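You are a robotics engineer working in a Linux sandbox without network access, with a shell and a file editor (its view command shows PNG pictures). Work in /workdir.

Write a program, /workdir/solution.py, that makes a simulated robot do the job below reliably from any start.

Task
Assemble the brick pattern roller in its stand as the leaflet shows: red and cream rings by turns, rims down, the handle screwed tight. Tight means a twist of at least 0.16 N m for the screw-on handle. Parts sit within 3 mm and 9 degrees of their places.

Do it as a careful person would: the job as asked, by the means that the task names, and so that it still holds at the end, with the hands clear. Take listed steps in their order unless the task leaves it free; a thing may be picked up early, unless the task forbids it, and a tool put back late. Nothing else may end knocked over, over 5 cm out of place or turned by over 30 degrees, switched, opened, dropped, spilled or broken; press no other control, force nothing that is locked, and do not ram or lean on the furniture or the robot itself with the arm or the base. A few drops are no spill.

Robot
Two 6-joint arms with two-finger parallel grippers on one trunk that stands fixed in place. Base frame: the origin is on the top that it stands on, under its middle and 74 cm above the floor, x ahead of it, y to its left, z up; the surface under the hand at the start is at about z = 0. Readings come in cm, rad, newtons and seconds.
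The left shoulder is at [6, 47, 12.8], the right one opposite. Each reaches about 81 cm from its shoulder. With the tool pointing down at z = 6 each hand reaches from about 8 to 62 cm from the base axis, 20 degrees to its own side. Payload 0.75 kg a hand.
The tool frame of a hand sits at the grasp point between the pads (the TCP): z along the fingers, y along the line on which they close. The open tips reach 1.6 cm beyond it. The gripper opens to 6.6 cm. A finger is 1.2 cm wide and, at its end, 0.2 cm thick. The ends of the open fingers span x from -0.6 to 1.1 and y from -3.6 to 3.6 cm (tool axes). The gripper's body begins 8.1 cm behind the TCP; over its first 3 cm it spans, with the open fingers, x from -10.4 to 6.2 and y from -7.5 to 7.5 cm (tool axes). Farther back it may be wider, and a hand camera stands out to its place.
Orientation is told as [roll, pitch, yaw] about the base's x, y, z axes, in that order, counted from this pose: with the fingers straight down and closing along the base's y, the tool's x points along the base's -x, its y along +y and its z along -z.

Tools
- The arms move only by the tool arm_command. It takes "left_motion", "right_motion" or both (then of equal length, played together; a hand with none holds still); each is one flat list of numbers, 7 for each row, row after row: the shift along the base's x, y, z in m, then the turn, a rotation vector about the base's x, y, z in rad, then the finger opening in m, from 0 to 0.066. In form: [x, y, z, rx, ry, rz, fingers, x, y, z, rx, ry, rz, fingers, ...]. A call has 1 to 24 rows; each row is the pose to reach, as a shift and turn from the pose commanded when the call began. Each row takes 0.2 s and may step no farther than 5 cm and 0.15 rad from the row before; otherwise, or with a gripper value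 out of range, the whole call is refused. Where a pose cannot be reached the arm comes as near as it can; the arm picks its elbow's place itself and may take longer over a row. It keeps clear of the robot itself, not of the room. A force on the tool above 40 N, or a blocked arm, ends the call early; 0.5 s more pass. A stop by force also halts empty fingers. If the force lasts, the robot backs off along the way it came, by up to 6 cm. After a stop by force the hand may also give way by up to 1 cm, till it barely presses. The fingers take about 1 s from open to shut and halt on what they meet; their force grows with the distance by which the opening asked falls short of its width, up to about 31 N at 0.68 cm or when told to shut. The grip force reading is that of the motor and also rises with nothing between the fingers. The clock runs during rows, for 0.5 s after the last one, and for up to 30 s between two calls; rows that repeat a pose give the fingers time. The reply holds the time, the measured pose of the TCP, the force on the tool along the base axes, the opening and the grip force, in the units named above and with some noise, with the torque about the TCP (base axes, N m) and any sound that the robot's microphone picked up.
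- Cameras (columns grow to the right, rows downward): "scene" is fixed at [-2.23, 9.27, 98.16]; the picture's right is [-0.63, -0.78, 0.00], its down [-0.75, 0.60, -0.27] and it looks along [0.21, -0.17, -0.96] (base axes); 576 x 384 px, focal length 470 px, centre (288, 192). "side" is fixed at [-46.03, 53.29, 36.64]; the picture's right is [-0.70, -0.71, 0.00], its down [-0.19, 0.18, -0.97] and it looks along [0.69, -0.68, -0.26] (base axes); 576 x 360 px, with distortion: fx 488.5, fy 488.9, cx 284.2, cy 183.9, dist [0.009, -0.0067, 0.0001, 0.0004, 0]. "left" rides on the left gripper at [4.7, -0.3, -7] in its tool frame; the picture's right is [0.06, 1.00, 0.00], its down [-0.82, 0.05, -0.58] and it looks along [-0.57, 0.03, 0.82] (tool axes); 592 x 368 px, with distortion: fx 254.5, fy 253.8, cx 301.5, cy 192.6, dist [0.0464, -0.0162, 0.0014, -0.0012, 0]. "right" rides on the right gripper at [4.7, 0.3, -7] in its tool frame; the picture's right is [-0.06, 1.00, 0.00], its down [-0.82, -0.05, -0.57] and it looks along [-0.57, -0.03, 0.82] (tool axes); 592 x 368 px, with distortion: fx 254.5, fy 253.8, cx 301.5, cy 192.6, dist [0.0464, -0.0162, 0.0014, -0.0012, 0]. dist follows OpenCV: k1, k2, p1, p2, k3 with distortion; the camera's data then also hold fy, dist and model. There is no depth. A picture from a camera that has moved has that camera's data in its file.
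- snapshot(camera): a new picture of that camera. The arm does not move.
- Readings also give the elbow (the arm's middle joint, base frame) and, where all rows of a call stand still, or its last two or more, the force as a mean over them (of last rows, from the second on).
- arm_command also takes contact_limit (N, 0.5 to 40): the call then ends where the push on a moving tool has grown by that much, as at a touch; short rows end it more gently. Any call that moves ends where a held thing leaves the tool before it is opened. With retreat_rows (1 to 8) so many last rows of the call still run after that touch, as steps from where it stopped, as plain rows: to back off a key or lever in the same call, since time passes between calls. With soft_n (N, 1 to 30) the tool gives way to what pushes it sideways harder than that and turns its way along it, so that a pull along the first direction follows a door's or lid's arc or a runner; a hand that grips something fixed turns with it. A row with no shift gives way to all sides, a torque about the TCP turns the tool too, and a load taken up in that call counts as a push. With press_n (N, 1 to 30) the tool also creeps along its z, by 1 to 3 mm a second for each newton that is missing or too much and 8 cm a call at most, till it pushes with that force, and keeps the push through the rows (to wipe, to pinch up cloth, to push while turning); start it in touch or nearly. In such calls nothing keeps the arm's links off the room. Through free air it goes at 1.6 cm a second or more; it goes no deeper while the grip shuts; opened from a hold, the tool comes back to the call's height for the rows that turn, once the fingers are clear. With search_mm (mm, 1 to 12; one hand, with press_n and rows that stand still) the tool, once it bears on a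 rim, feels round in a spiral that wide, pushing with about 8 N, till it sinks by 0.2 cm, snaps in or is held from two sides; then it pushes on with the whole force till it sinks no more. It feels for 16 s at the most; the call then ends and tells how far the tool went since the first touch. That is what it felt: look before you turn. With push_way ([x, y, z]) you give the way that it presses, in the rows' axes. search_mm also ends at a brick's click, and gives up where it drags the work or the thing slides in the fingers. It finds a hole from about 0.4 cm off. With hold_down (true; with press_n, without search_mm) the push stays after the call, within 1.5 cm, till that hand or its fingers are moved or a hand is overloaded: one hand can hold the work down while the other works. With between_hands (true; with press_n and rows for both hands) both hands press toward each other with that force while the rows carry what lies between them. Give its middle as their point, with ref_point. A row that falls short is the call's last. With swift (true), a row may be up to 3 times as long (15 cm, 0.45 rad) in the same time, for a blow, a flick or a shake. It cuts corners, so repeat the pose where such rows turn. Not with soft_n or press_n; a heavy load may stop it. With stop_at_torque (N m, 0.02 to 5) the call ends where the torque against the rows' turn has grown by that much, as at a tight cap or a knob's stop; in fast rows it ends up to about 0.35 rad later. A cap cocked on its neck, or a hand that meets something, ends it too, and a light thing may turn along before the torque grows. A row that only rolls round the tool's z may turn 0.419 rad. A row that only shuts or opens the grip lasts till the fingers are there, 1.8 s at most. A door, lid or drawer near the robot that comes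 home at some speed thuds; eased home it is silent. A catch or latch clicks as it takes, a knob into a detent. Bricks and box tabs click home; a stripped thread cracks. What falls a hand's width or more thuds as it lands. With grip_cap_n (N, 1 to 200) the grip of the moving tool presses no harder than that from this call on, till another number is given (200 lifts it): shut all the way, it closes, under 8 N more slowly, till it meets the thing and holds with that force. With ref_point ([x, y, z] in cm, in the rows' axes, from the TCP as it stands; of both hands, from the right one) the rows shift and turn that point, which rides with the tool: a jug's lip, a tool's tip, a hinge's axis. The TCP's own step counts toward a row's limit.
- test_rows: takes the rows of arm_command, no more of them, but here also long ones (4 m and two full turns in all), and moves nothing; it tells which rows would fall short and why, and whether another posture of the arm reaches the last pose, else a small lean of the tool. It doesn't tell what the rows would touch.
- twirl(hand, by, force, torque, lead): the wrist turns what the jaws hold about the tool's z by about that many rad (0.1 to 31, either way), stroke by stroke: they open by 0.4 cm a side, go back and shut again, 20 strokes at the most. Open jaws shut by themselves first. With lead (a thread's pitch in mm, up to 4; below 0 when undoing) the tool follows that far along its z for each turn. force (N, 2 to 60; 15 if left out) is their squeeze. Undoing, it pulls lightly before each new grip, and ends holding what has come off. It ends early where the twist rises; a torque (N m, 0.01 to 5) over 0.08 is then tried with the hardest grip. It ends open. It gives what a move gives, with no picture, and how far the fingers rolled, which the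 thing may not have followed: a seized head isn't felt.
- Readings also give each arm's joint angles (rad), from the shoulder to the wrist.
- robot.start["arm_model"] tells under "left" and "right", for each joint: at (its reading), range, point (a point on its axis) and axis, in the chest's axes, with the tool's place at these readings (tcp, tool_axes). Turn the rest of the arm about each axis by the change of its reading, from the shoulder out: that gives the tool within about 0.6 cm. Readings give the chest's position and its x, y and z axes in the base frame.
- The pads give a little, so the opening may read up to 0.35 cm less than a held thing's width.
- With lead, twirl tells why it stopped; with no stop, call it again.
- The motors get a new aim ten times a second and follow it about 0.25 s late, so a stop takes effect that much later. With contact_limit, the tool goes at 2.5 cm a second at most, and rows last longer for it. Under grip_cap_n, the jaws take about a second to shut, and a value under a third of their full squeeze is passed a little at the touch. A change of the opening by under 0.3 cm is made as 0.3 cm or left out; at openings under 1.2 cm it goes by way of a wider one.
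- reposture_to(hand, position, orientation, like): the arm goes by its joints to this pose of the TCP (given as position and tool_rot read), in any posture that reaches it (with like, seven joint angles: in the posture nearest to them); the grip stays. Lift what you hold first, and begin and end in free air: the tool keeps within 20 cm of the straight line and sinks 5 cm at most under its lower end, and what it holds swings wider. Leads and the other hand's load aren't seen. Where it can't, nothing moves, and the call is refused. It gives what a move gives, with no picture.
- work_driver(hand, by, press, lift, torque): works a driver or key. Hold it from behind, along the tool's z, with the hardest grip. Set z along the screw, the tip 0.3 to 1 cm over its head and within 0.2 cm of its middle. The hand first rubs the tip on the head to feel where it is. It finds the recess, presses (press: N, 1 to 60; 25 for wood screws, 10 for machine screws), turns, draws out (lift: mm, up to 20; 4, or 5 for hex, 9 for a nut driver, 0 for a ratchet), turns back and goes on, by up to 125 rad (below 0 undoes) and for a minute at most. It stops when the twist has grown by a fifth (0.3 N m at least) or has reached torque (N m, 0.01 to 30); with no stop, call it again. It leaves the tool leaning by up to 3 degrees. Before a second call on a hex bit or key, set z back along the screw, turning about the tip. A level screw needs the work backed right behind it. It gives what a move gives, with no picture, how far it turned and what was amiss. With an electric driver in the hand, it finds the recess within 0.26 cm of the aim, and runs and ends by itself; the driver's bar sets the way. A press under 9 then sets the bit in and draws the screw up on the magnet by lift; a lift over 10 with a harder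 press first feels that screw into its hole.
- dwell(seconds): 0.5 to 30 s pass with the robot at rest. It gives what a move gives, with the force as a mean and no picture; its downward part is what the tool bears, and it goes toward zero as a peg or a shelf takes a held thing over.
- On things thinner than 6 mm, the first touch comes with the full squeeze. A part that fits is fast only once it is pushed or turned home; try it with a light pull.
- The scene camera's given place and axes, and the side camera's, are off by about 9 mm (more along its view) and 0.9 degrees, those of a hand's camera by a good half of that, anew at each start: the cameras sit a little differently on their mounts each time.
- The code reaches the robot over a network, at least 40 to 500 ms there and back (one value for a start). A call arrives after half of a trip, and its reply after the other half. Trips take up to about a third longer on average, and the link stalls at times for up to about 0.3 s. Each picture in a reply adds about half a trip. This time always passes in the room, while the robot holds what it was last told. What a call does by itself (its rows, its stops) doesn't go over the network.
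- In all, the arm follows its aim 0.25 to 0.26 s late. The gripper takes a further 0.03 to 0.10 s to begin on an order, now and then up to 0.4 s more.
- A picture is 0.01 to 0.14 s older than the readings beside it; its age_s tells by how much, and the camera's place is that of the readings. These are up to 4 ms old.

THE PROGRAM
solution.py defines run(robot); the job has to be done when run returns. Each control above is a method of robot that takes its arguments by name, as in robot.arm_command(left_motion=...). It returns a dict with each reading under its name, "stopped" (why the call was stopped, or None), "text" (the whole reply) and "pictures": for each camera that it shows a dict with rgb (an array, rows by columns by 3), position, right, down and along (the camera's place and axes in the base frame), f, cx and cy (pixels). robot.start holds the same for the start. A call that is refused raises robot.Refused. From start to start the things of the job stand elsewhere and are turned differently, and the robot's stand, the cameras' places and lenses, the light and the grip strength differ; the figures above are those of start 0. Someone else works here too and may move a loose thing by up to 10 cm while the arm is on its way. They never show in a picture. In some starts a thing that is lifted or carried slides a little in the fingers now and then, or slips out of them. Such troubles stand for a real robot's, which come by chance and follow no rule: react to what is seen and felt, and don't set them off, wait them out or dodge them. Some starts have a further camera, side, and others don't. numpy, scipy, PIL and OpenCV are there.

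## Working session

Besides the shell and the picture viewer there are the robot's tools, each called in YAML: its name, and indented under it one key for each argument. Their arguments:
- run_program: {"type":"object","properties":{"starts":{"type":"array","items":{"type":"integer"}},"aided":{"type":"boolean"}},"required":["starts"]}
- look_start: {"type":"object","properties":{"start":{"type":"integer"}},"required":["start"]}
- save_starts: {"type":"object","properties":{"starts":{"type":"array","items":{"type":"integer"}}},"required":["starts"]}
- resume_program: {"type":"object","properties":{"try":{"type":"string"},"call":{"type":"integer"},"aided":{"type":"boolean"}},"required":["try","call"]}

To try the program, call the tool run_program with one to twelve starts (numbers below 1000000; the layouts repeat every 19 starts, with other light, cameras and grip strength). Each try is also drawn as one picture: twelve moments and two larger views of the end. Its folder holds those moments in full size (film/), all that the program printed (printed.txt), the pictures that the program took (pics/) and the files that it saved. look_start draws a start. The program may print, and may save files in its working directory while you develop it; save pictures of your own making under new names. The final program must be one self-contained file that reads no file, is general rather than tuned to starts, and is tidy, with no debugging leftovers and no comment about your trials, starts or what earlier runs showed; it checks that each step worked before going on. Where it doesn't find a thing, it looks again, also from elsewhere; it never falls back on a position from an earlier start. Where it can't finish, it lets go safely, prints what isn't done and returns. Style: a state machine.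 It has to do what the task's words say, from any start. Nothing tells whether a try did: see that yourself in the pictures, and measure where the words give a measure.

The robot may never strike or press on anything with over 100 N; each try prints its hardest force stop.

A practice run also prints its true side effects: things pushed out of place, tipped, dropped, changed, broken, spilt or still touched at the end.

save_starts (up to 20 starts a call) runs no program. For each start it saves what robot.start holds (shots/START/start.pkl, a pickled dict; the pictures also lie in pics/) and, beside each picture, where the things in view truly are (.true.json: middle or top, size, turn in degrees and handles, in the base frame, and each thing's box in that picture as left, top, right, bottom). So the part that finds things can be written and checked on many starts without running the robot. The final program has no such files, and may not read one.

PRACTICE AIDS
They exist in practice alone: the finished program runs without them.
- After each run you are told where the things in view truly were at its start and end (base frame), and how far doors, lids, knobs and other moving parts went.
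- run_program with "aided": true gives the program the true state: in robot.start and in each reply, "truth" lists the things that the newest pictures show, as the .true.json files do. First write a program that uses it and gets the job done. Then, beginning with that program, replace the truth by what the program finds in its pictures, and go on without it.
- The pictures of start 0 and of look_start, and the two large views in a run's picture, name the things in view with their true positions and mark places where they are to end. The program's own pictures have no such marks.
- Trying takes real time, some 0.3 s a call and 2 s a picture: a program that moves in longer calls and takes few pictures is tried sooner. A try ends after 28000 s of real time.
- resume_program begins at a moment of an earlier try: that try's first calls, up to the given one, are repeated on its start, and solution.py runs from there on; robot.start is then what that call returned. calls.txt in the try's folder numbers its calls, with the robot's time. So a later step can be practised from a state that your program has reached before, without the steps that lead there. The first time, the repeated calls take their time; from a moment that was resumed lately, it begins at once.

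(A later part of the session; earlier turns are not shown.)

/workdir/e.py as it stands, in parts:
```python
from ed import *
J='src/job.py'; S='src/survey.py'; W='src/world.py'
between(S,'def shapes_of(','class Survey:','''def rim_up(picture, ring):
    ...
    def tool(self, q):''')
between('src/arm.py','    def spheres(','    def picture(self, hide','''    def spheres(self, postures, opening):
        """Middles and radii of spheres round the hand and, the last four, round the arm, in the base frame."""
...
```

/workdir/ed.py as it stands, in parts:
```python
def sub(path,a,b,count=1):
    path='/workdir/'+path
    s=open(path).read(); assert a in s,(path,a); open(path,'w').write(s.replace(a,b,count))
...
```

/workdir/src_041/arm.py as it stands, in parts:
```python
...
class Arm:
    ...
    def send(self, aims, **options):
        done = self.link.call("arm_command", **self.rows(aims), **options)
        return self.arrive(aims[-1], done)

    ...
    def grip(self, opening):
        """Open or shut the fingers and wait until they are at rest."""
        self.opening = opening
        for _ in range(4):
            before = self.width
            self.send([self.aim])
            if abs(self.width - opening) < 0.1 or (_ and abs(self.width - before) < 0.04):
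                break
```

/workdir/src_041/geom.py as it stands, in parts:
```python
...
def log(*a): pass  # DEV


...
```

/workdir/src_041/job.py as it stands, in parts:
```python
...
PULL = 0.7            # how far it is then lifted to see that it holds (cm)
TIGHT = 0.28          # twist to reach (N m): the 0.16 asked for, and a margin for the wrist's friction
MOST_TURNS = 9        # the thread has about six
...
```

run_program:
  starts: [3010,3011,3012,3013,3014,3015,3016,3017,3018,3019]

```text
start 3010: the program ran to its end; ended at 1064 s after 737 calls; force stops 0; side effects: none; picture: runs/041_start3010/film.png
truly, at the start (base frame, cm): roller stand middle [21.6, -2.1, 2.5], turned -88.0 degrees; roller axle middle [49.3, -33.4, 1.3], turned -85.0 degrees; end disc middle [16.5, -19.0, 1.3], turned -90.0 degrees; red pattern ring middle [16.0, 21.0, 1.4], turned -90.0 degrees; cream pattern ring middle [24.5, 12.0, 1.4], turned -90.0 degrees; red pattern ring middle [17.5, 13.7, 1.4], turned 147.0 degrees; cream pattern ring middle [33.3, 18.7, 1.4], turned 56.0 degrees; red pattern ring middle [27.1, 26.9, 1.1], turned 164.0 degrees; cream pattern ring middle [33.0, 12.0, 1.4], turned -90.0 degrees; end disc middle [30.5, -19.0, 1.3], turned -90.0 degrees; screw-on handle middle [16.5, -28.0, 3.6], turned -90.0 degrees; ring parts board middle [24.5, 16.5, 0.4], turned -90.0 degrees; axle parts board middle [24.5, -23.5, 1.9], turned -90.0 degrees; roller leaflet middle [52.4, -0.6, 13.3], turned -91.0 degrees; grey trial tile middle [56.0, -41.5, 0.4], turned -99.0 degrees
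truly, at the end (base frame, cm): roller stand middle [21.6, -2.1, 2.5], turned -88.0 degrees; roller axle middle [21.6, -2.1, 9.1], turned -1.0 degrees; end disc middle [21.6, -2.1, 15.1], turned 176.0 degrees; red pattern ring middle [21.6, -2.1, 13.0], turned -93.0 degrees; cream pattern ring middle [21.6, -2.1, 14.1], turned -94.0 degrees; red pattern ring middle [21.6, -2.1, 10.8], turned 178.0 degrees; cream pattern ring middle [21.6, -2.1, 11.9], turned 87.0 degrees; red pattern ring middle [21.6, -2.2, 8.6], turned -2.0 degrees; cream pattern ring middle [21.6, -2.1, 9.7], turned -92.0 degrees; end disc middle [21.6, -2.1, 7.6], turned -91.0 degrees; screw-on handle middle [21.6, -2.1, 18.3], turned 36.0 degrees; axle parts board middle [24.4, -23.5, 1.9], turned -90.0 degrees; ring parts board middle [24.4, 16.6, 0.4], turned -90.0 degrees; sealed plaster tub middle [53.5, 56.5, 6.4], turned -75.0 degrees; grey trial tile middle [56.0, -41.5, 0.4], turned -99.0 degrees
The roller is assembled, and its handle is tight.

start 3011: the program ran to its end; ended at 826 s after 621 calls; force stops 0; side effects: none; picture: runs/041_start3011/film.png
truly, at the start (base frame, cm): roller stand middle [27.1, -4.0, 2.5], turned -94.0 degrees; roller axle middle [35.5, -27.5, 8.3], turned -90.0 degrees; end disc middle [21.5, -19.0, 1.3], turned -90.0 degrees; red pattern ring middle [24.8, 21.5, 1.4], turned 28.0 degrees; cream pattern ring middle [29.5, 12.0, 1.4], turned -90.0 degrees; red pattern ring middle [20.7, 13.5, 1.4], turned -177.0 degrees; cream pattern ring middle [41.2, 19.1, 1.4], turned 168.0 degrees; red pattern ring middle [33.9, 26.5, 1.2], turned 163.0 degrees; cream pattern ring middle [38.0, 12.0, 1.4], turned -90.0 degrees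; end disc middle [35.5, -19.0, 1.3], turned -90.0 degrees; screw-on handle middle [21.5, -28.0, 3.6], turned -90.0 degrees; ring parts board middle [29.5, 16.5, 0.4], turned -90.0 degrees; axle parts board middle [29.5, -23.5, 1.9], turned -90.0 degrees; roller leaflet middle [58.3, -3.0, 13.3], turned -90.0 degrees
truly, at the end (base frame, cm): roller stand middle [27.1, -4.0, 2.5], turned -94.0 degrees; roller axle middle [27.1, -4.0, 9.1], turned -6.0 degrees; end disc middle [27.1, -4.0, 15.1], turned 170.0 degrees; red pattern ring middle [27.1, -4.0, 10.8], turned 82.0 degrees; cream pattern ring middle [27.1, -4.0, 14.1], turned -99.0 degrees; red pattern ring middle [27.1, -4.0, 13.0], turned -99.0 degrees; cream pattern ring middle [27.1, -4.0, 9.7], turned 173.0 degrees; red pattern ring middle [27.1, -4.0, 8.6], turned -7.0 degrees; cream pattern ring middle [27.1, -4.0, 11.9], turned -98.0 degrees; end disc middle [27.1, -4.0, 7.6], turned -7.0 degrees; screw-on handle middle [27.1, -4.0, 18.3], turned -15.0 degrees; axle parts board middle [29.4, -23.6, 1.9], turned -90.0 degrees; ring parts board middle [29.5, 16.6, 0.4], turned -90.0 degrees; sealed plaster tub middle [58.5, 56.5, 6.4], turned -75.0 degrees
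The roller is assembled, and its handle is tight.

start 3012: the program ran to its end; ended at 924 s after 655 calls; force stops 0; side effects: none; picture: runs/041_start3012/film.png
truly, at the start (base frame, cm): roller stand middle [16.6, 0.9, 2.5], turned -98.0 degrees; roller axle middle [24.9, -23.2, 8.3], turned -92.0 degrees; end disc middle [11.1, -14.2, 1.3], turned -92.0 degrees; red pattern ring middle [6.0, 24.3, 1.2], turned 78.0 degrees; cream pattern ring middle [19.5, 17.0, 1.4], turned -90.0 degrees; red pattern ring middle [11.0, 17.0, 1.4], turned -90.0 degrees; cream pattern ring middle [27.0, 31.5, 1.2], turned -59.0 degrees; red pattern ring middle [19.5, 26.0, 1.4], turned -90.0 degrees; cream pattern ring middle [29.8, 21.3, 1.4], turned 156.0 degrees; end disc middle [25.1, -14.7, 1.3], turned -92.0 degrees; screw-on handle middle [10.8, -23.2, 3.6], turned -92.0 degrees; roller leaflet middle [47.0, -4.7, 13.3], turned -88.0 degrees; axle parts board middle [19.0, -19.0, 1.9], turned -92.0 degrees; ring parts board middle [19.5, 21.5, 0.4], turned -90.0 degrees; sealed plaster tub middle [48.5, 61.5, 6.4], turned -75.0 degrees
truly, at the end (base frame, cm): roller stand middle [16.6, 0.9, 2.5], turned -98.0 degrees; end disc middle [16.6, 0.9, 7.7], turned -100.0 degrees; red pattern ring middle [16.6, 0.9, 10.8], turned 79.0 degrees; cream pattern ring middle [16.6, 0.9, 11.9], turned -101.0 degrees; red pattern ring middle [16.6, 0.9, 8.6], turned -100.0 degrees; cream pattern ring middle [16.6, 0.9, 9.7], turned 80.0 degrees; red pattern ring middle [16.6, 0.9, 13.0], turned -102.0 degrees; cream pattern ring middle [16.6, 0.9, 14.1], turned 167.0 degrees; end disc middle [16.6, 0.9, 15.1], turned 167.0 degrees; screw-on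 handle middle [16.6, 0.9, 18.3], turned -11.0 degrees; ring parts board middle [19.5, 21.5, 0.4], turned -90.0 degrees; axle parts board middle [18.9, -19.1, 1.9], turned -92.0 degrees; sealed plaster tub middle [48.5, 61.5, 6.4], turned -75.0 degrees; grey trial tile middle [51.0, -36.5, 0.4], turned -99.0 degrees; red trial tile middle [51.0, -53.5, 0.4], turned -84.0 degrees
The roller is assembled, and its handle is tight.

start 3013: the program ran to its end; ended at 914 s after 667 calls; force stops 0; side effects: none; picture: runs/041_start3013/film.png
truly, at the start (base frame, cm): roller stand middle [17.5, -3.8, 2.5], turned -76.0 degrees; roller axle middle [43.1, -32.5, 1.4], turned -98.0 degrees; end disc middle [11.5, -19.0, 1.3], turned -90.0 degrees; red pattern ring middle [10.5, 18.8, 1.4], turned 4.0 degrees; cream pattern ring middle [19.8, 12.3, 1.4], turned -92.0 degrees; red pattern ring middle [11.3, 12.5, 1.4], turned -92.0 degrees; cream pattern ring middle [27.0, 24.8, 1.4], turned 122.0 degrees; red pattern ring middle [18.8, 26.9, 1.2], turned 96.0 degrees; cream pattern ring middle [29.6, 12.2, 1.4], turned 82.0 degrees; end disc middle [25.5, -19.0, 1.3], turned -90.0 degrees; screw-on handle middle [11.5, -28.0, 3.6], turned -90.0 degrees; roller leaflet middle [48.0, -2.9, 13.3], turned -91.0 degrees; axle parts board middle [19.5, -23.5, 1.9], turned -90.0 degrees; ring parts board middle [20.0, 16.8, 0.4], turned -92.0 degrees; grey trial tile middle [51.0, -41.6, 0.4], turned -98.0 degrees
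truly, at the end (base frame, cm): roller stand middle [17.5, -3.8, 2.5], turned -76.0 degrees; roller axle middle [17.5, -3.8, 9.1], turned 12.0 degrees; end disc middle [17.5, -3.8, 15.1], turned -82.0 degrees; red pattern ring middle [17.5, -3.8, 10.8], turned 11.0 degrees; cream pattern ring middle [17.5, -3.8, 14.1], turned -81.0 degrees; red pattern ring middle [17.5, -3.8, 13.0], turned -81.0 degrees; cream pattern ring middle [17.5, -3.8, 9.7], turned 101.0 degrees; red pattern ring middle [17.5, -3.8, 8.6], turned -169.0 degrees; cream pattern ring middle [17.5, -3.8, 11.9], turned 100.0 degrees; end disc middle [17.5, -3.8, 7.6], turned -78.0 degrees; screw-on handle middle [17.5, -3.8, 18.3], turned 66.0 degrees; axle parts board middle [19.5, -23.5, 1.9], turned -90.0 degrees; sealed plaster tub middle [48.5, 56.5, 6.4], turned -75.0 degrees; ring parts board middle [20.0, 16.8, 0.4], turned -92.0 degrees; grey trial tile middle [51.0, -41.6, 0.4], turned -98.0 degrees; red trial tile middle [51.0, -58.5, 0.4], turned -84.0 degrees
The roller is assembled, and its handle is tight.

start 3014: the program ran to its end; ended at 1023 s after 776 calls; force stops 0; side effects: none; picture: runs/041_start3014/film.png
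truly, at the start (base frame, cm): roller stand middle [23.0, -9.5, 2.5], turned -80.0 degrees; roller axle middle [43.8, -29.1, 5.5], turned 177.0 degrees; end disc middle [16.5, -24.0, 1.3], turned -90.0 degrees; red pattern ring middle [16.0, 16.0, 1.4], turned -90.0 degrees; cream pattern ring middle [24.5, 7.0, 1.4], turned -90.0 degrees; red pattern ring middle [15.0, 9.1, 1.4], turned 134.0 degrees; cream pattern ring middle [32.4, 18.0, 1.4], turned -59.0 degrees; red pattern ring middle [24.5, 16.0, 1.4], turned -90.0 degrees; cream pattern ring middle [35.6, 9.1, 1.4], turned 65.0 degrees; end disc middle [30.5, -24.0, 1.3], turned -90.0 degrees; screw-on handle middle [16.5, -33.0, 3.6], turned -90.0 degrees; ring parts board middle [24.5, 11.5, 0.4], turned -90.0 degrees; roller leaflet middle [52.4, -7.9, 13.3], turned -86.0 degrees; axle parts board middle [24.5, -28.5, 1.9], turned -90.0 degrees; grey trial tile middle [56.0, -46.5, 0.4], turned -99.0 degrees
truly, at the end (base frame, cm): roller stand middle [23.0, -9.5, 2.5], turned -80.0 degrees; roller axle middle [23.0, -9.5, 9.1], turned -82.0 degrees; end disc middle [23.0, -9.5, 15.1], turned -176.0 degrees; red pattern ring middle [23.0, -9.5, 10.8], turned -84.0 degrees; cream pattern ring middle [23.0, -9.5, 14.1], turned -175.0 degrees; red pattern ring middle [23.0, -9.5, 13.0], turned -175.0 degrees; cream pattern ring middle [23.0, -9.5, 11.9], turned 6.0 degrees; red pattern ring middle [23.0, -9.6, 8.6], turned -83.0 degrees; cream pattern ring middle [23.0, -9.5, 9.7], turned 97.0 degrees; end disc middle [23.0, -9.5, 7.6], turned 7.0 degrees; screw-on handle middle [23.0, -9.5, 18.3], turned -50.0 degrees; axle parts board middle [24.5, -28.5, 1.9], turned -90.0 degrees; sealed plaster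 tub middle [53.5, 51.5, 6.4], turned -75.0 degrees; ring parts board middle [24.5, 11.5, 0.4], turned -90.0 degrees; grey trial tile middle [56.0, -46.5, 0.4], turned -99.0 degrees
The roller is assembled, and its handle is tight.

start 3015: the program ran to its end; ended at 942 s after 635 calls; force stops 0; side effects: none; picture: runs/041_start3015/film.png
truly, at the start (base frame, cm): roller stand middle [18.2, -4.8, 2.5], turned -92.0 degrees; roller axle middle [44.1, -30.4, 1.3], turned -79.0 degrees; end disc middle [11.5, -19.0, 1.3], turned -90.0 degrees; red pattern ring middle [11.0, 21.0, 1.4], turned -90.0 degrees; cream pattern ring middle [24.2, 12.4, 1.4], turned -25.0 degrees; red pattern ring middle [11.8, 14.4, 1.4], turned 22.0 degrees; cream pattern ring middle [31.1, 22.9, 1.4], turned -55.0 degrees; red pattern ring middle [22.0, 24.9, 1.4], turned -26.0 degrees; cream pattern ring middle [33.0, 12.3, 1.2], turned 74.0 degrees; end disc middle [25.5, -19.0, 1.3], turned -90.0 degrees; screw-on handle middle [11.5, -28.0, 3.6], turned -90.0 degrees; roller leaflet middle [48.5, -4.7, 13.3], turned -89.0 degrees; axle parts board middle [19.5, -23.5, 1.9], turned -90.0 degrees; ring parts board middle [19.5, 16.5, 0.4], turned -90.0 degrees; grey trial tile middle [51.0, -41.5, 0.4], turned -99.0 degrees; red trial tile middle [51.0, -58.5, 0.4], turned -84.0 degrees
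truly, at the end (base frame, cm): roller stand middle [18.2, -4.8, 2.5], turned -92.0 degrees; roller axle middle [18.2, -4.8, 9.1], turned 86.0 degrees; end disc middle [18.2, -4.8, 15.1], turned -98.0 degrees; red pattern ring middle [18.2, -4.8, 13.0], turned -7.0 degrees; cream pattern ring middle [18.2, -4.8, 14.1], turned -8.0 degrees; red pattern ring middle [18.2, -4.8, 10.8], turned 83.0 degrees; cream pattern ring middle [18.2, -4.8, 11.9], turned -97.0 degrees; red pattern ring middle [18.3, -4.8, 8.6], turned -6.0 degrees; cream pattern ring middle [18.3, -4.8, 9.7], turned -96.0 degrees; end disc middle [18.2, -4.8, 7.6], turned 175.0 degrees; screw-on handle middle [18.2, -4.8, 18.3], turned -32.0 degrees; axle parts board middle [19.5, -23.5, 1.9], turned -90.0 degrees; sealed plaster tub middle [48.5, 56.5, 6.4], turned -75.0 degrees; grey trial tile middle [51.0, -41.5, 0.4], turned -99.0 degrees; ring parts board middle [19.5, 16.5, 0.4], turned -90.0 degrees; red trial tile middle [51.0, -58.5, 0.4], turned -84.0 degrees
The roller is assembled, and its handle is tight.

start 3016: the program ran to its end; ended at 1004 s after 693 calls; force stops 0; side effects: none; picture: runs/041_start3016/film.png
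truly, at the start (base frame, cm): roller stand middle [16.1, -3.1, 2.5], turned -99.0 degrees; roller axle middle [24.9, -27.9, 8.3], turned -88.0 degrees; end disc middle [10.6, -19.8, 1.3], turned -88.0 degrees; red pattern ring middle [13.6, 20.6, 1.4], turned -77.0 degrees; cream pattern ring middle [19.8, 13.2, 1.4], turned -92.0 degrees; red pattern ring middle [11.3, 13.6, 1.4], turned -92.0 degrees; cream pattern ring middle [28.6, 21.9, 1.4], turned -92.0 degrees; red pattern ring middle [20.6, 20.0, 1.4], turned -178.0 degrees; cream pattern ring middle [32.7, 14.0, 1.4], turned 65.0 degrees; end disc middle [32.4, -23.5, 1.1], turned -83.0 degrees; screw-on handle middle [10.9, -28.8, 3.6], turned -88.0 degrees; roller leaflet middle [47.5, -4.1, 13.3], turned -89.0 degrees; ring parts board middle [20.0, 17.7, 0.4], turned -92.0 degrees; axle parts board middle [18.8, -24.1, 1.9], turned -88.0 degrees; grey trial tile middle [51.0, -41.5, 0.4], turned -99.0 degrees
truly, at the end (base frame, cm): roller stand middle [16.1, -3.1, 2.5], turned -99.0 degrees; roller axle middle [16.1, -3.0, 9.1], turned 79.0 degrees; end disc middle [16.0, -3.0, 15.1], turned -105.0 degrees; red pattern ring middle [16.1, -3.1, 13.0], turned -14.0 degrees; cream pattern ring middle [16.1, -3.0, 14.1], turned -104.0 degrees; red pattern ring middle [16.0, -3.0, 10.8], turned -103.0 degrees; cream pattern ring middle [16.1, -3.0, 9.7], turned -102.0 degrees; red pattern ring middle [16.1, -3.0, 8.6], turned 168.0 degrees; cream pattern ring middle [16.1, -3.1, 11.9], turned 166.0 degrees; end disc middle [16.1, -3.0, 7.6], turned 78.0 degrees; screw-on handle middle [16.1, -3.0, 18.3], turned -18.0 degrees; axle parts board middle [18.7, -24.2, 1.9], turned -88.0 degrees;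 sealed plaster tub middle [48.5, 56.5, 6.4], turned -75.0 degrees; ring parts board middle [20.0, 17.7, 0.4], turned -92.0 degrees; grey trial tile middle [51.0, -41.5, 0.4], turned -99.0 degrees; red trial tile middle [51.0, -58.5, 0.4], turned -84.0 degrees
The roller is assembled, and its handle is tight.

start 3017: the program ran to its end; ended at 1011 s after 685 calls; force stops 0; side effects: none; picture: runs/041_start3017/film.png
truly, at the start (base frame, cm): roller stand middle [15.6, -0.6, 2.5], turned -92.0 degrees; roller axle middle [38.4, -19.6, 5.8], turned -87.0 degrees; end disc middle [10.8, -14.8, 1.3], turned -88.0 degrees; red pattern ring middle [9.4, 24.2, 1.4], turned 136.0 degrees; cream pattern ring middle [22.4, 17.9, 1.4], turned -15.0 degrees; red pattern ring middle [11.0, 17.0, 1.4], turned -90.0 degrees; cream pattern ring middle [24.7, 28.8, 1.4], turned -70.0 degrees; red pattern ring middle [17.8, 27.6, 1.4], turned 100.0 degrees; cream pattern ring middle [30.8, 21.3, 1.4], turned 103.0 degrees; end disc middle [24.8, -14.3, 1.3], turned -88.0 degrees; screw-on handle middle [11.1, -23.8, 3.6], turned -88.0 degrees; roller leaflet middle [47.4, 0.3, 13.3], turned -89.0 degrees; axle parts board middle [18.9, -19.0, 1.9], turned -88.0 degrees; ring parts board middle [19.5, 21.5, 0.4], turned -90.0 degrees; sealed plaster tub middle [48.5, 61.5, 6.4], turned -75.0 degrees; grey trial tile middle [51.0, -36.5, 0.4], turned -99.0 degrees
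truly, at the end (base frame, cm): roller stand middle [15.6, -0.6, 2.5], turned -92.0 degrees; roller axle middle [15.6, -0.6, 9.1], turned 86.0 degrees; end disc middle [15.7, -0.6, 7.7], turned -94.0 degrees; cream pattern ring middle [15.6, -0.6, 11.9], turned 84.0 degrees; red pattern ring middle [15.7, -0.6, 8.6], turned -94.0 degrees; cream pattern ring middle [15.6, -0.6, 9.7], turned -95.0 degrees; red pattern ring middle [15.6, -0.6, 13.0], turned 84.0 degrees; cream pattern ring middle [15.6, -0.6, 14.1], turned 83.0 degrees; end disc middle [15.6, -0.6, 15.1], turned 173.0 degrees; screw-on handle middle [15.6, -0.6, 18.3], turned -6.0 degrees; ring parts board middle [19.5, 21.5, 0.4], turned -90.0 degrees; axle parts board middle [18.9, -19.0, 1.9], turned -88.0 degrees; sealed plaster tub middle [48.5, 61.5, 6.4], turned -75.0 degrees; grey trial tile middle [51.0, -36.5, 0.4], turned -99.0 degrees; red trial tile middle [51.0, -53.5, 0.4], turned -84.0 degrees
The roller is assembled, and its handle is tight.

start 3018: the program ran to its end; ended at 898 s after 668 calls; force stops 0; side effects: none; picture: runs/041_start3018/film.png
truly, at the start (base frame, cm): roller stand middle [15.6, 2.0, 2.5], turned -83.0 degrees; roller axle middle [32.8, -38.9, 1.3], turned 2.0 degrees; end disc middle [11.5, -14.0, 1.3], turned -90.0 degrees; red pattern ring middle [11.0, 26.0, 1.4], turned -90.0 degrees; cream pattern ring middle [21.2, 16.9, 1.4], turned 8.0 degrees; red pattern ring middle [9.4, 19.1, 1.4], turned -141.0 degrees; cream pattern ring middle [29.6, 26.5, 1.4], turned 24.0 degrees; red pattern ring middle [18.8, 28.5, 1.4], turned 17.0 degrees; cream pattern ring middle [31.4, 18.5, 1.4], turned 166.0 degrees; end disc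 middle [25.5, -14.0, 1.3], turned -90.0 degrees; screw-on handle middle [11.5, -23.0, 3.6], turned -90.0 degrees; roller leaflet middle [46.5, 6.8, 13.3], turned -93.0 degrees; ring parts board middle [19.5, 21.5, 0.4], turned -90.0 degrees; axle parts board middle [19.5, -18.5, 1.9], turned -90.0 degrees; sealed plaster tub middle [48.5, 61.5, 6.4], turned -75.0 degrees
truly, at the end (base frame, cm): roller stand middle [15.6, 2.0, 2.5], turned -83.0 degrees; roller axle middle [15.6, 2.0, 9.1], turned -175.0 degrees; end disc middle [15.6, 2.0, 15.1], turned -179.0 degrees; red pattern ring middle [15.6, 2.0, 10.8], turned -177.0 degrees; cream pattern ring middle [15.6, 2.0, 14.1], turned 1.0 degrees; red pattern ring middle [15.6, 2.0, 13.0], turned -178.0 degrees; cream pattern ring middle [15.6, 2.0, 9.7], turned 3.0 degrees; red pattern ring middle [15.6, 2.0, 8.6], turned -86.0 degrees; cream pattern ring middle [15.6, 2.0, 11.9], turned -178.0 degrees; end disc middle [15.6, 2.0, 7.6], turned -176.0 degrees; screw-on handle middle [15.6, 2.0, 18.3], turned -35.0 degrees; ring parts board middle [19.4, 21.5, 0.4], turned -90.0 degrees; axle parts board middle [19.5, -18.5, 1.9], turned -90.0 degrees; sealed plaster tub middle [48.5, 61.5, 6.4], turned -75.0 degrees; grey trial tile middle [51.0, -36.5, 0.4], turned -99.0 degrees; red trial tile middle [51.0, -53.5, 0.4], turned -84.0 degrees
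The roller is assembled, and its handle is tight.

start 3019: the program ran to its end; ended at 1006 s after 619 calls; force stops 0; side effects: none; picture: runs/041_start3019/film.png
truly, at the start (base frame, cm): roller stand middle [17.4, -4.2, 2.5], turned -95.0 degrees; roller axle middle [38.6, -19.4, 6.1], turned -2.0 degrees; end disc middle [11.5, -19.0, 1.3], turned -90.0 degrees; red pattern ring middle [5.8, 22.2, 1.2], turned 100.0 degrees; cream pattern ring middle [20.9, 16.0, 1.4], turned 114.0 degrees; red pattern ring middle [10.8, 13.9, 1.4], turned 39.0 degrees; cream pattern ring middle [27.6, 25.4, 1.4], turned 99.0 degrees; red pattern ring middle [20.2, 27.1, 1.1], turned 60.0 degrees; cream pattern ring middle [28.0, 12.0, 1.4], turned -90.0 degrees; end disc middle [25.5, -19.0, 1.3], turned -90.0 degrees; screw-on handle middle [11.5, -28.0, 3.6], turned -90.0 degrees; roller leaflet middle [47.6, -9.3, 13.3], turned -91.0 degrees; ring parts board middle [19.5, 16.5, 0.4], turned -90.0 degrees; axle parts board middle [19.5, -23.5, 1.9], turned -90.0 degrees; grey trial tile middle [51.0, -41.5, 0.4], turned -99.0 degrees
truly, at the end (base frame, cm): roller stand middle [17.4, -4.2, 2.5], turned -95.0 degrees; roller axle middle [17.4, -4.2, 9.1], turned 173.0 degrees; end disc middle [17.4, -4.2, 15.1], turned -101.0 degrees; red pattern ring middle [17.4, -4.2, 13.0], turned 170.0 degrees; cream pattern ring middle [17.4, -4.2, 14.1], turned 170.0 degrees; red pattern ring middle [17.4, -4.2, 10.8], turned 81.0 degrees; cream pattern ring middle [17.4, -4.2, 9.7], turned 81.0 degrees; red pattern ring middle [17.4, -4.2, 8.6], turned 172.0 degrees; cream pattern ring middle [17.4, -4.2, 11.9], turned -9.0 degrees; end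 disc middle [17.4, -4.2, 7.6], turned 172.0 degrees; screw-on handle middle [17.4, -4.2, 18.3], turned -18.0 degrees; axle parts board middle [19.5, -23.5, 1.9], turned -90.0 degrees; sealed plaster tub middle [48.5, 56.5, 6.4], turned -75.0 degrees; grey trial tile middle [51.0, -41.5, 0.4], turned -99.0 degrees; ring parts board middle [19.5, 16.5, 0.4], turned -90.0 degrees; red trial tile middle [51.0, -58.5, 0.4], turned -84.0 degrees
The roller is assembled, and its handle is tight.
```

```bash
cd /workdir; python s.py 041 | grep -v 'low:'; cat > t22.py <<'E'
import glob,re,sys,numpy as np
R=[]
for f in sorted(sum((glob.glob('runs/%s_*/log.txt'%n) for n in sys.argv[1:]),[])):
    for l in open(f):
        if re.match(r'\d+ rim ',l):
            v=[float(x) for x in re.findall(r'\d\.\d*',l.split('[')[1])]; R.append((round(v[1]-v[0],2),v[0],l.split()[2],f[5:18],l.split()[0]))
R.sort(); print(len(R),np.percentile([r[0] for r in R],[0,5,25,50,75,95,100]),R[-4:])
E
python t22.py 041
```

```text
== 041_start3010 1063 real time 791 cpu 78 mem 236
   110 the axle lay awkwardly -> set_down
   174 the axle did not go on -> carry
   204 the axle did not go on -> carry
   1048 stroke 1.37 turns 5.66 True twist 0.330 rise 0.287 [ 0.10 139
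== 041_start3011 826 real time 670 cpu 71 mem 236
   810 stroke 2.06 turns 5.66 True twist 0.364 rise 0.315 [-0.119 141
== 041_start3012 924 real time 713 cpu 67 mem 236
   908 stroke 0.27 turns 5.64 True twist 0.420 rise 0.366 [ 0.008 140
== 041_start3013 914 real time 729 cpu 73 mem 236
   138 the axle is not to be seen in its socket -> carry
   153 the axle did not go on -> carry
   169 the axle did not go on -> carry
   894 stroke 1.11 turns 5.65 True twist 0.323 rise 0.286 [ 0.08  139
== 041_start3014 1023 real time 815 cpu 76 mem 236
   140 the axle is not to be seen in its socket -> carry
   560 the handle did not take the thread -> carry
   585 the handle did not take the thread -> carry
   1008 stroke 1.42 turns 5.68 True twist 0.352 rise 0.304 [ 0.07 143
== 041_start3015 942 real time 732 cpu 73 mem 236
   110 the axle lay awkwardly -> set_down
   927 stroke 1.74 turns 5.67 True twist 0.330 rise 0.284 [ 0.01  142
== 041_start3016 1004 real time 794 cpu 80 mem 236
   980 stroke 0.96 turns 5.65 True twist 0.303 rise 0.313 [ 0.077 142
== 041_start3017 1010 real time 778 cpu 69 mem 236
   995 stroke 0.11 turns 5.64 True twist 0.374 rise 0.314 [-0.027 140
== 041_start3018 898 real time 741 cpu 73 mem 236
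   104 the axle lay awkwardly -> set_down
   884 stroke 0.11 turns 5.66 True twist 0.330 rise 0.280 [ 0.039 139
== 041_start3019 1006 real time 752 cpu 69 mem 236
   991 stroke 1.21 turns 5.66 True twist 0.326 rise 0.282 [ 0.048 138
60 [-0.24   -0.23   -0.1725 -0.15   -0.12   -0.0895 -0.06  ] [(-0.09, 0.873, 'red', '041_start3012', '297'), (-0.08, 0.751, 'cream', '041_start3016', '271'), (-0.07, 0.716, 'cream', '041_start3016', '469'), (-0.06, 0.806, 'cream', '041_start3014', '367')]
```

```bash
cd /workdir; grep -E 'STATE (screw|take_handle|check)' runs/041_start3011/log.txt | tail -4; n=$(grep 'STATE screw' runs/041_start3011/log.txt | tail -1 | awk '{print $5}'); echo "041_start3011/ck$n.pkl" > resume.txt; cat resume.txt; echo "globals()['TIGHT']=0.95; globals()['PATIENCE']=0" > patch.py
```

```text
494 STATE check call 397 done 9
494 STATE take_handle call 398 done 9
510 STATE screw call 407 done 9
812 STATE check call 616 done 9
041_start3011/ck407.pkl
```

resume_program:
  try: "041_start3011"
  call: 407
  aided: true

```text
start 3011: the program ran to its end; ended at 828 s after 223 calls; force stops 0; side effects: none; picture: runs/042_start3011/film.png
truly, at the start (base frame, cm): roller stand middle [27.1, -4.0, 2.5], turned -94.0 degrees; roller axle middle [35.5, -27.5, 8.3], turned -90.0 degrees; end disc middle [21.5, -19.0, 1.3], turned -90.0 degrees; red pattern ring middle [24.8, 21.5, 1.4], turned 28.0 degrees; cream pattern ring middle [29.5, 12.0, 1.4], turned -90.0 degrees; red pattern ring middle [20.7, 13.5, 1.4], turned -177.0 degrees; cream pattern ring middle [41.2, 19.1, 1.4], turned 168.0 degrees; red pattern ring middle [33.9, 26.5, 1.2], turned 163.0 degrees; cream pattern ring middle [38.0, 12.0, 1.4], turned -90.0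 degrees; end disc middle [35.5, -19.0, 1.3], turned -90.0 degrees; screw-on handle middle [21.5, -28.0, 3.6], turned -90.0 degrees; ring parts board middle [29.5, 16.5, 0.4], turned -90.0 degrees; axle parts board middle [29.5, -23.5, 1.9], turned -90.0 degrees; roller leaflet middle [58.3, -3.0, 13.3], turned -90.0 degrees
truly, at the end (base frame, cm): roller stand middle [27.1, -4.0, 2.5], turned -94.0 degrees; roller axle middle [27.1, -4.0, 9.1], turned -6.0 degrees; end disc middle [27.1, -4.0, 15.1], turned 168.0 degrees; red pattern ring middle [27.1, -4.0, 10.8], turned 82.0 degrees; cream pattern ring middle [27.1, -4.0, 14.1], turned -100.0 degrees; red pattern ring middle [27.1, -4.0, 13.0], turned -100.0 degrees; cream pattern ring middle [27.1, -4.0, 9.7], turned 172.0 degrees; red pattern ring middle [27.1, -4.0, 8.6], turned -7.0 degrees; cream pattern ring middle [27.1, -4.0, 11.9], turned -99.0 degrees; end disc middle [27.1, -4.0, 7.6], turned -7.0 degrees; screw-on handle middle [27.1, -4.0, 18.3], turned -37.0 degrees; axle parts board middle [29.4, -23.6, 1.9], turned -90.0 degrees; ring parts board middle [29.5, 16.6, 0.4], turned -90.0 degrees; sealed plaster tub middle [58.5, 56.5, 6.4], turned -75.0 degrees
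Stopped: the handle did not come tight. Still to be put on: nothing. The handle is not screwed home.
```

```bash
cd /workdir; rm resume.txt patch.py; grep -E 'stroke|  T |TEXT' runs/042_start3011/log.txt | tail -48 | sed -E 's/\[[^]]*\] 2\.[0-9]+ \[.*//; s/\(\[[0-9., -]*\], /(/g' | paste - - | cut -c1-170
```

```text
787 stroke 0.26 turns 5.45 True twist 0.025 rise -0.015 	787   T [(-94.0, 0), (-5.0, 1), (60.0, 1)]
788 stroke 0.00 turns 5.49 True twist 0.053 rise 0.012 	788   T [(-94.0, 0), (-5.0, 1), (45.0, 1)]
802 stroke 2.88 turns 5.53 True twist 0.075 rise 0.035 	802   T [(-94.0, 0), (-5.0, 0), (31.0, 0)]
803 stroke 2.62 turns 5.57 True twist 0.121 rise 0.081 	803   T [(-94.0, 0), (-6.0, 0), (16.0, 0)]
804 stroke 2.36 turns 5.62 True twist 0.190 rise 0.149 	804   T [(-94.0, 0), (-6.0, 1), (1.0, 1)]
805 stroke 2.31 turns 5.62 True twist 0.215 rise 0.174 	805   T [(-94.0, 0), (-6.0, 0), (-1.0, 0)]
806 stroke 2.26 turns 5.63 True twist 0.179 rise 0.138 	806   T [(-94.0, 0), (-6.0, 0), (-4.0, 0)]
807 stroke 2.21 turns 5.64 True twist 0.233 rise 0.192 	807   T [(-94.0, 0), (-6.0, 0), (-7.0, 0)]
807 stroke 2.16 turns 5.65 True twist 0.265 rise 0.225 	807   T [(-94.0, 0), (-6.0, 0), (-9.0, 0)]
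808 stroke 2.11 turns 5.66 True twist 0.321 rise 0.281 	808   T [(-94.0, 0), (-6.0, 0), (-12.0, 0)]
809 stroke 2.06 turns 5.66 True twist 0.278 rise 0.237 	809   T [(-94.0, 0), (-6.0, 0), (-14.0, 0)]
810 stroke 2.01 turns 5.67 True twist 0.386 rise 0.345 	810   T [(-94.0, 0), (-6.0, 0), (-17.0, 0)]
810 stroke 1.96 turns 5.68 True twist 0.424 rise 0.384 	810   T [(-94.0, 0), (-6.0, 0), (-20.0, 0)]
811 stroke 1.91 turns 5.69 True twist 0.449 rise 0.409 	811   T [(-94.0, 0), (-6.0, 0), (-22.0, 0)]
812 stroke 1.86 turns 5.70 True twist 0.489 rise 0.448 	812   T [(-94.0, 0), (-6.0, 0), (-24.0, 0)]
813 stroke 1.81 turns 5.70 True twist 0.498 rise 0.457 	813   T [(-94.0, 0), (-6.0, 0), (-26.0, 0)]
814 stroke 1.76 turns 5.71 True twist 0.579 rise 0.538 	814   T [(-94.0, 0), (-6.0, 0), (-28.0, 0)]
815 stroke 1.71 turns 5.72 True twist 0.592 rise 0.551 	815   T [(-94.0, 0), (-6.0, 0), (-31.0, 0)]
816 stroke 1.66 turns 5.73 True twist 0.676 rise 0.635 	816   T [(-94.0, 0), (-6.0, 0), (-33.0, 0)]
817 stroke 1.61 turns 5.74 True twist 0.617 rise 0.577 	817   T [(-94.0, 0), (-6.0, 0), (-33.0, 0)]
818 stroke 1.56 turns 5.74 True twist 0.742 rise 0.701 	818   T [(-94.0, 0), (-6.0, 0), (-34.0, 0)]
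819 stroke 1.51 turns 5.75 True twist 0.715 rise 0.674 	819   T [(-94.0, 0), (-6.0, 0), (-35.0, 0)]
820 stroke 1.46 turns 5.76 True twist 0.678 rise 0.637 	820   T [(-94.0, 0), (-6.0, 0), (-36.0, 0)]
821 stroke 1.41 turns 5.77 True twist 0.785 rise 0.745 	821   T [(-94.0, 0), (-6.0, 0), (-38.0, 0)]
```

```bash
cd /workdir; python - <<'E'
from ed import *
sub('src/job.py','TIGHT = 0.28 ','TIGHT = 0.30 ')
sub('src/arm.py','''        for _ in range(4):
            before = self.width
            self.send([self.aim])
            if abs(self.width - opening) < 0.1 or (_ and abs(self.width - before) < 0.04):''','''        for waited in range(4):
            before = self.width
            self.send([self.aim])
            if abs(self.width - opening) < 0.1 or (waited and abs(self.width - before) < 0.04):''')
E
python build.py; ls patch.py resume.txt stunt.py 2>&1 | head -3; du -sh runs; df -h /workdir | tail -1
```

```text
2044 lines
ls: cannot access 'patch.py': No such file or directory
ls: cannot access 'resume.txt': No such file or directory
ls: cannot access 'stunt.py': No such file or directory
11G	runs
/dev/vda        252G   12G   70G  15% /
```

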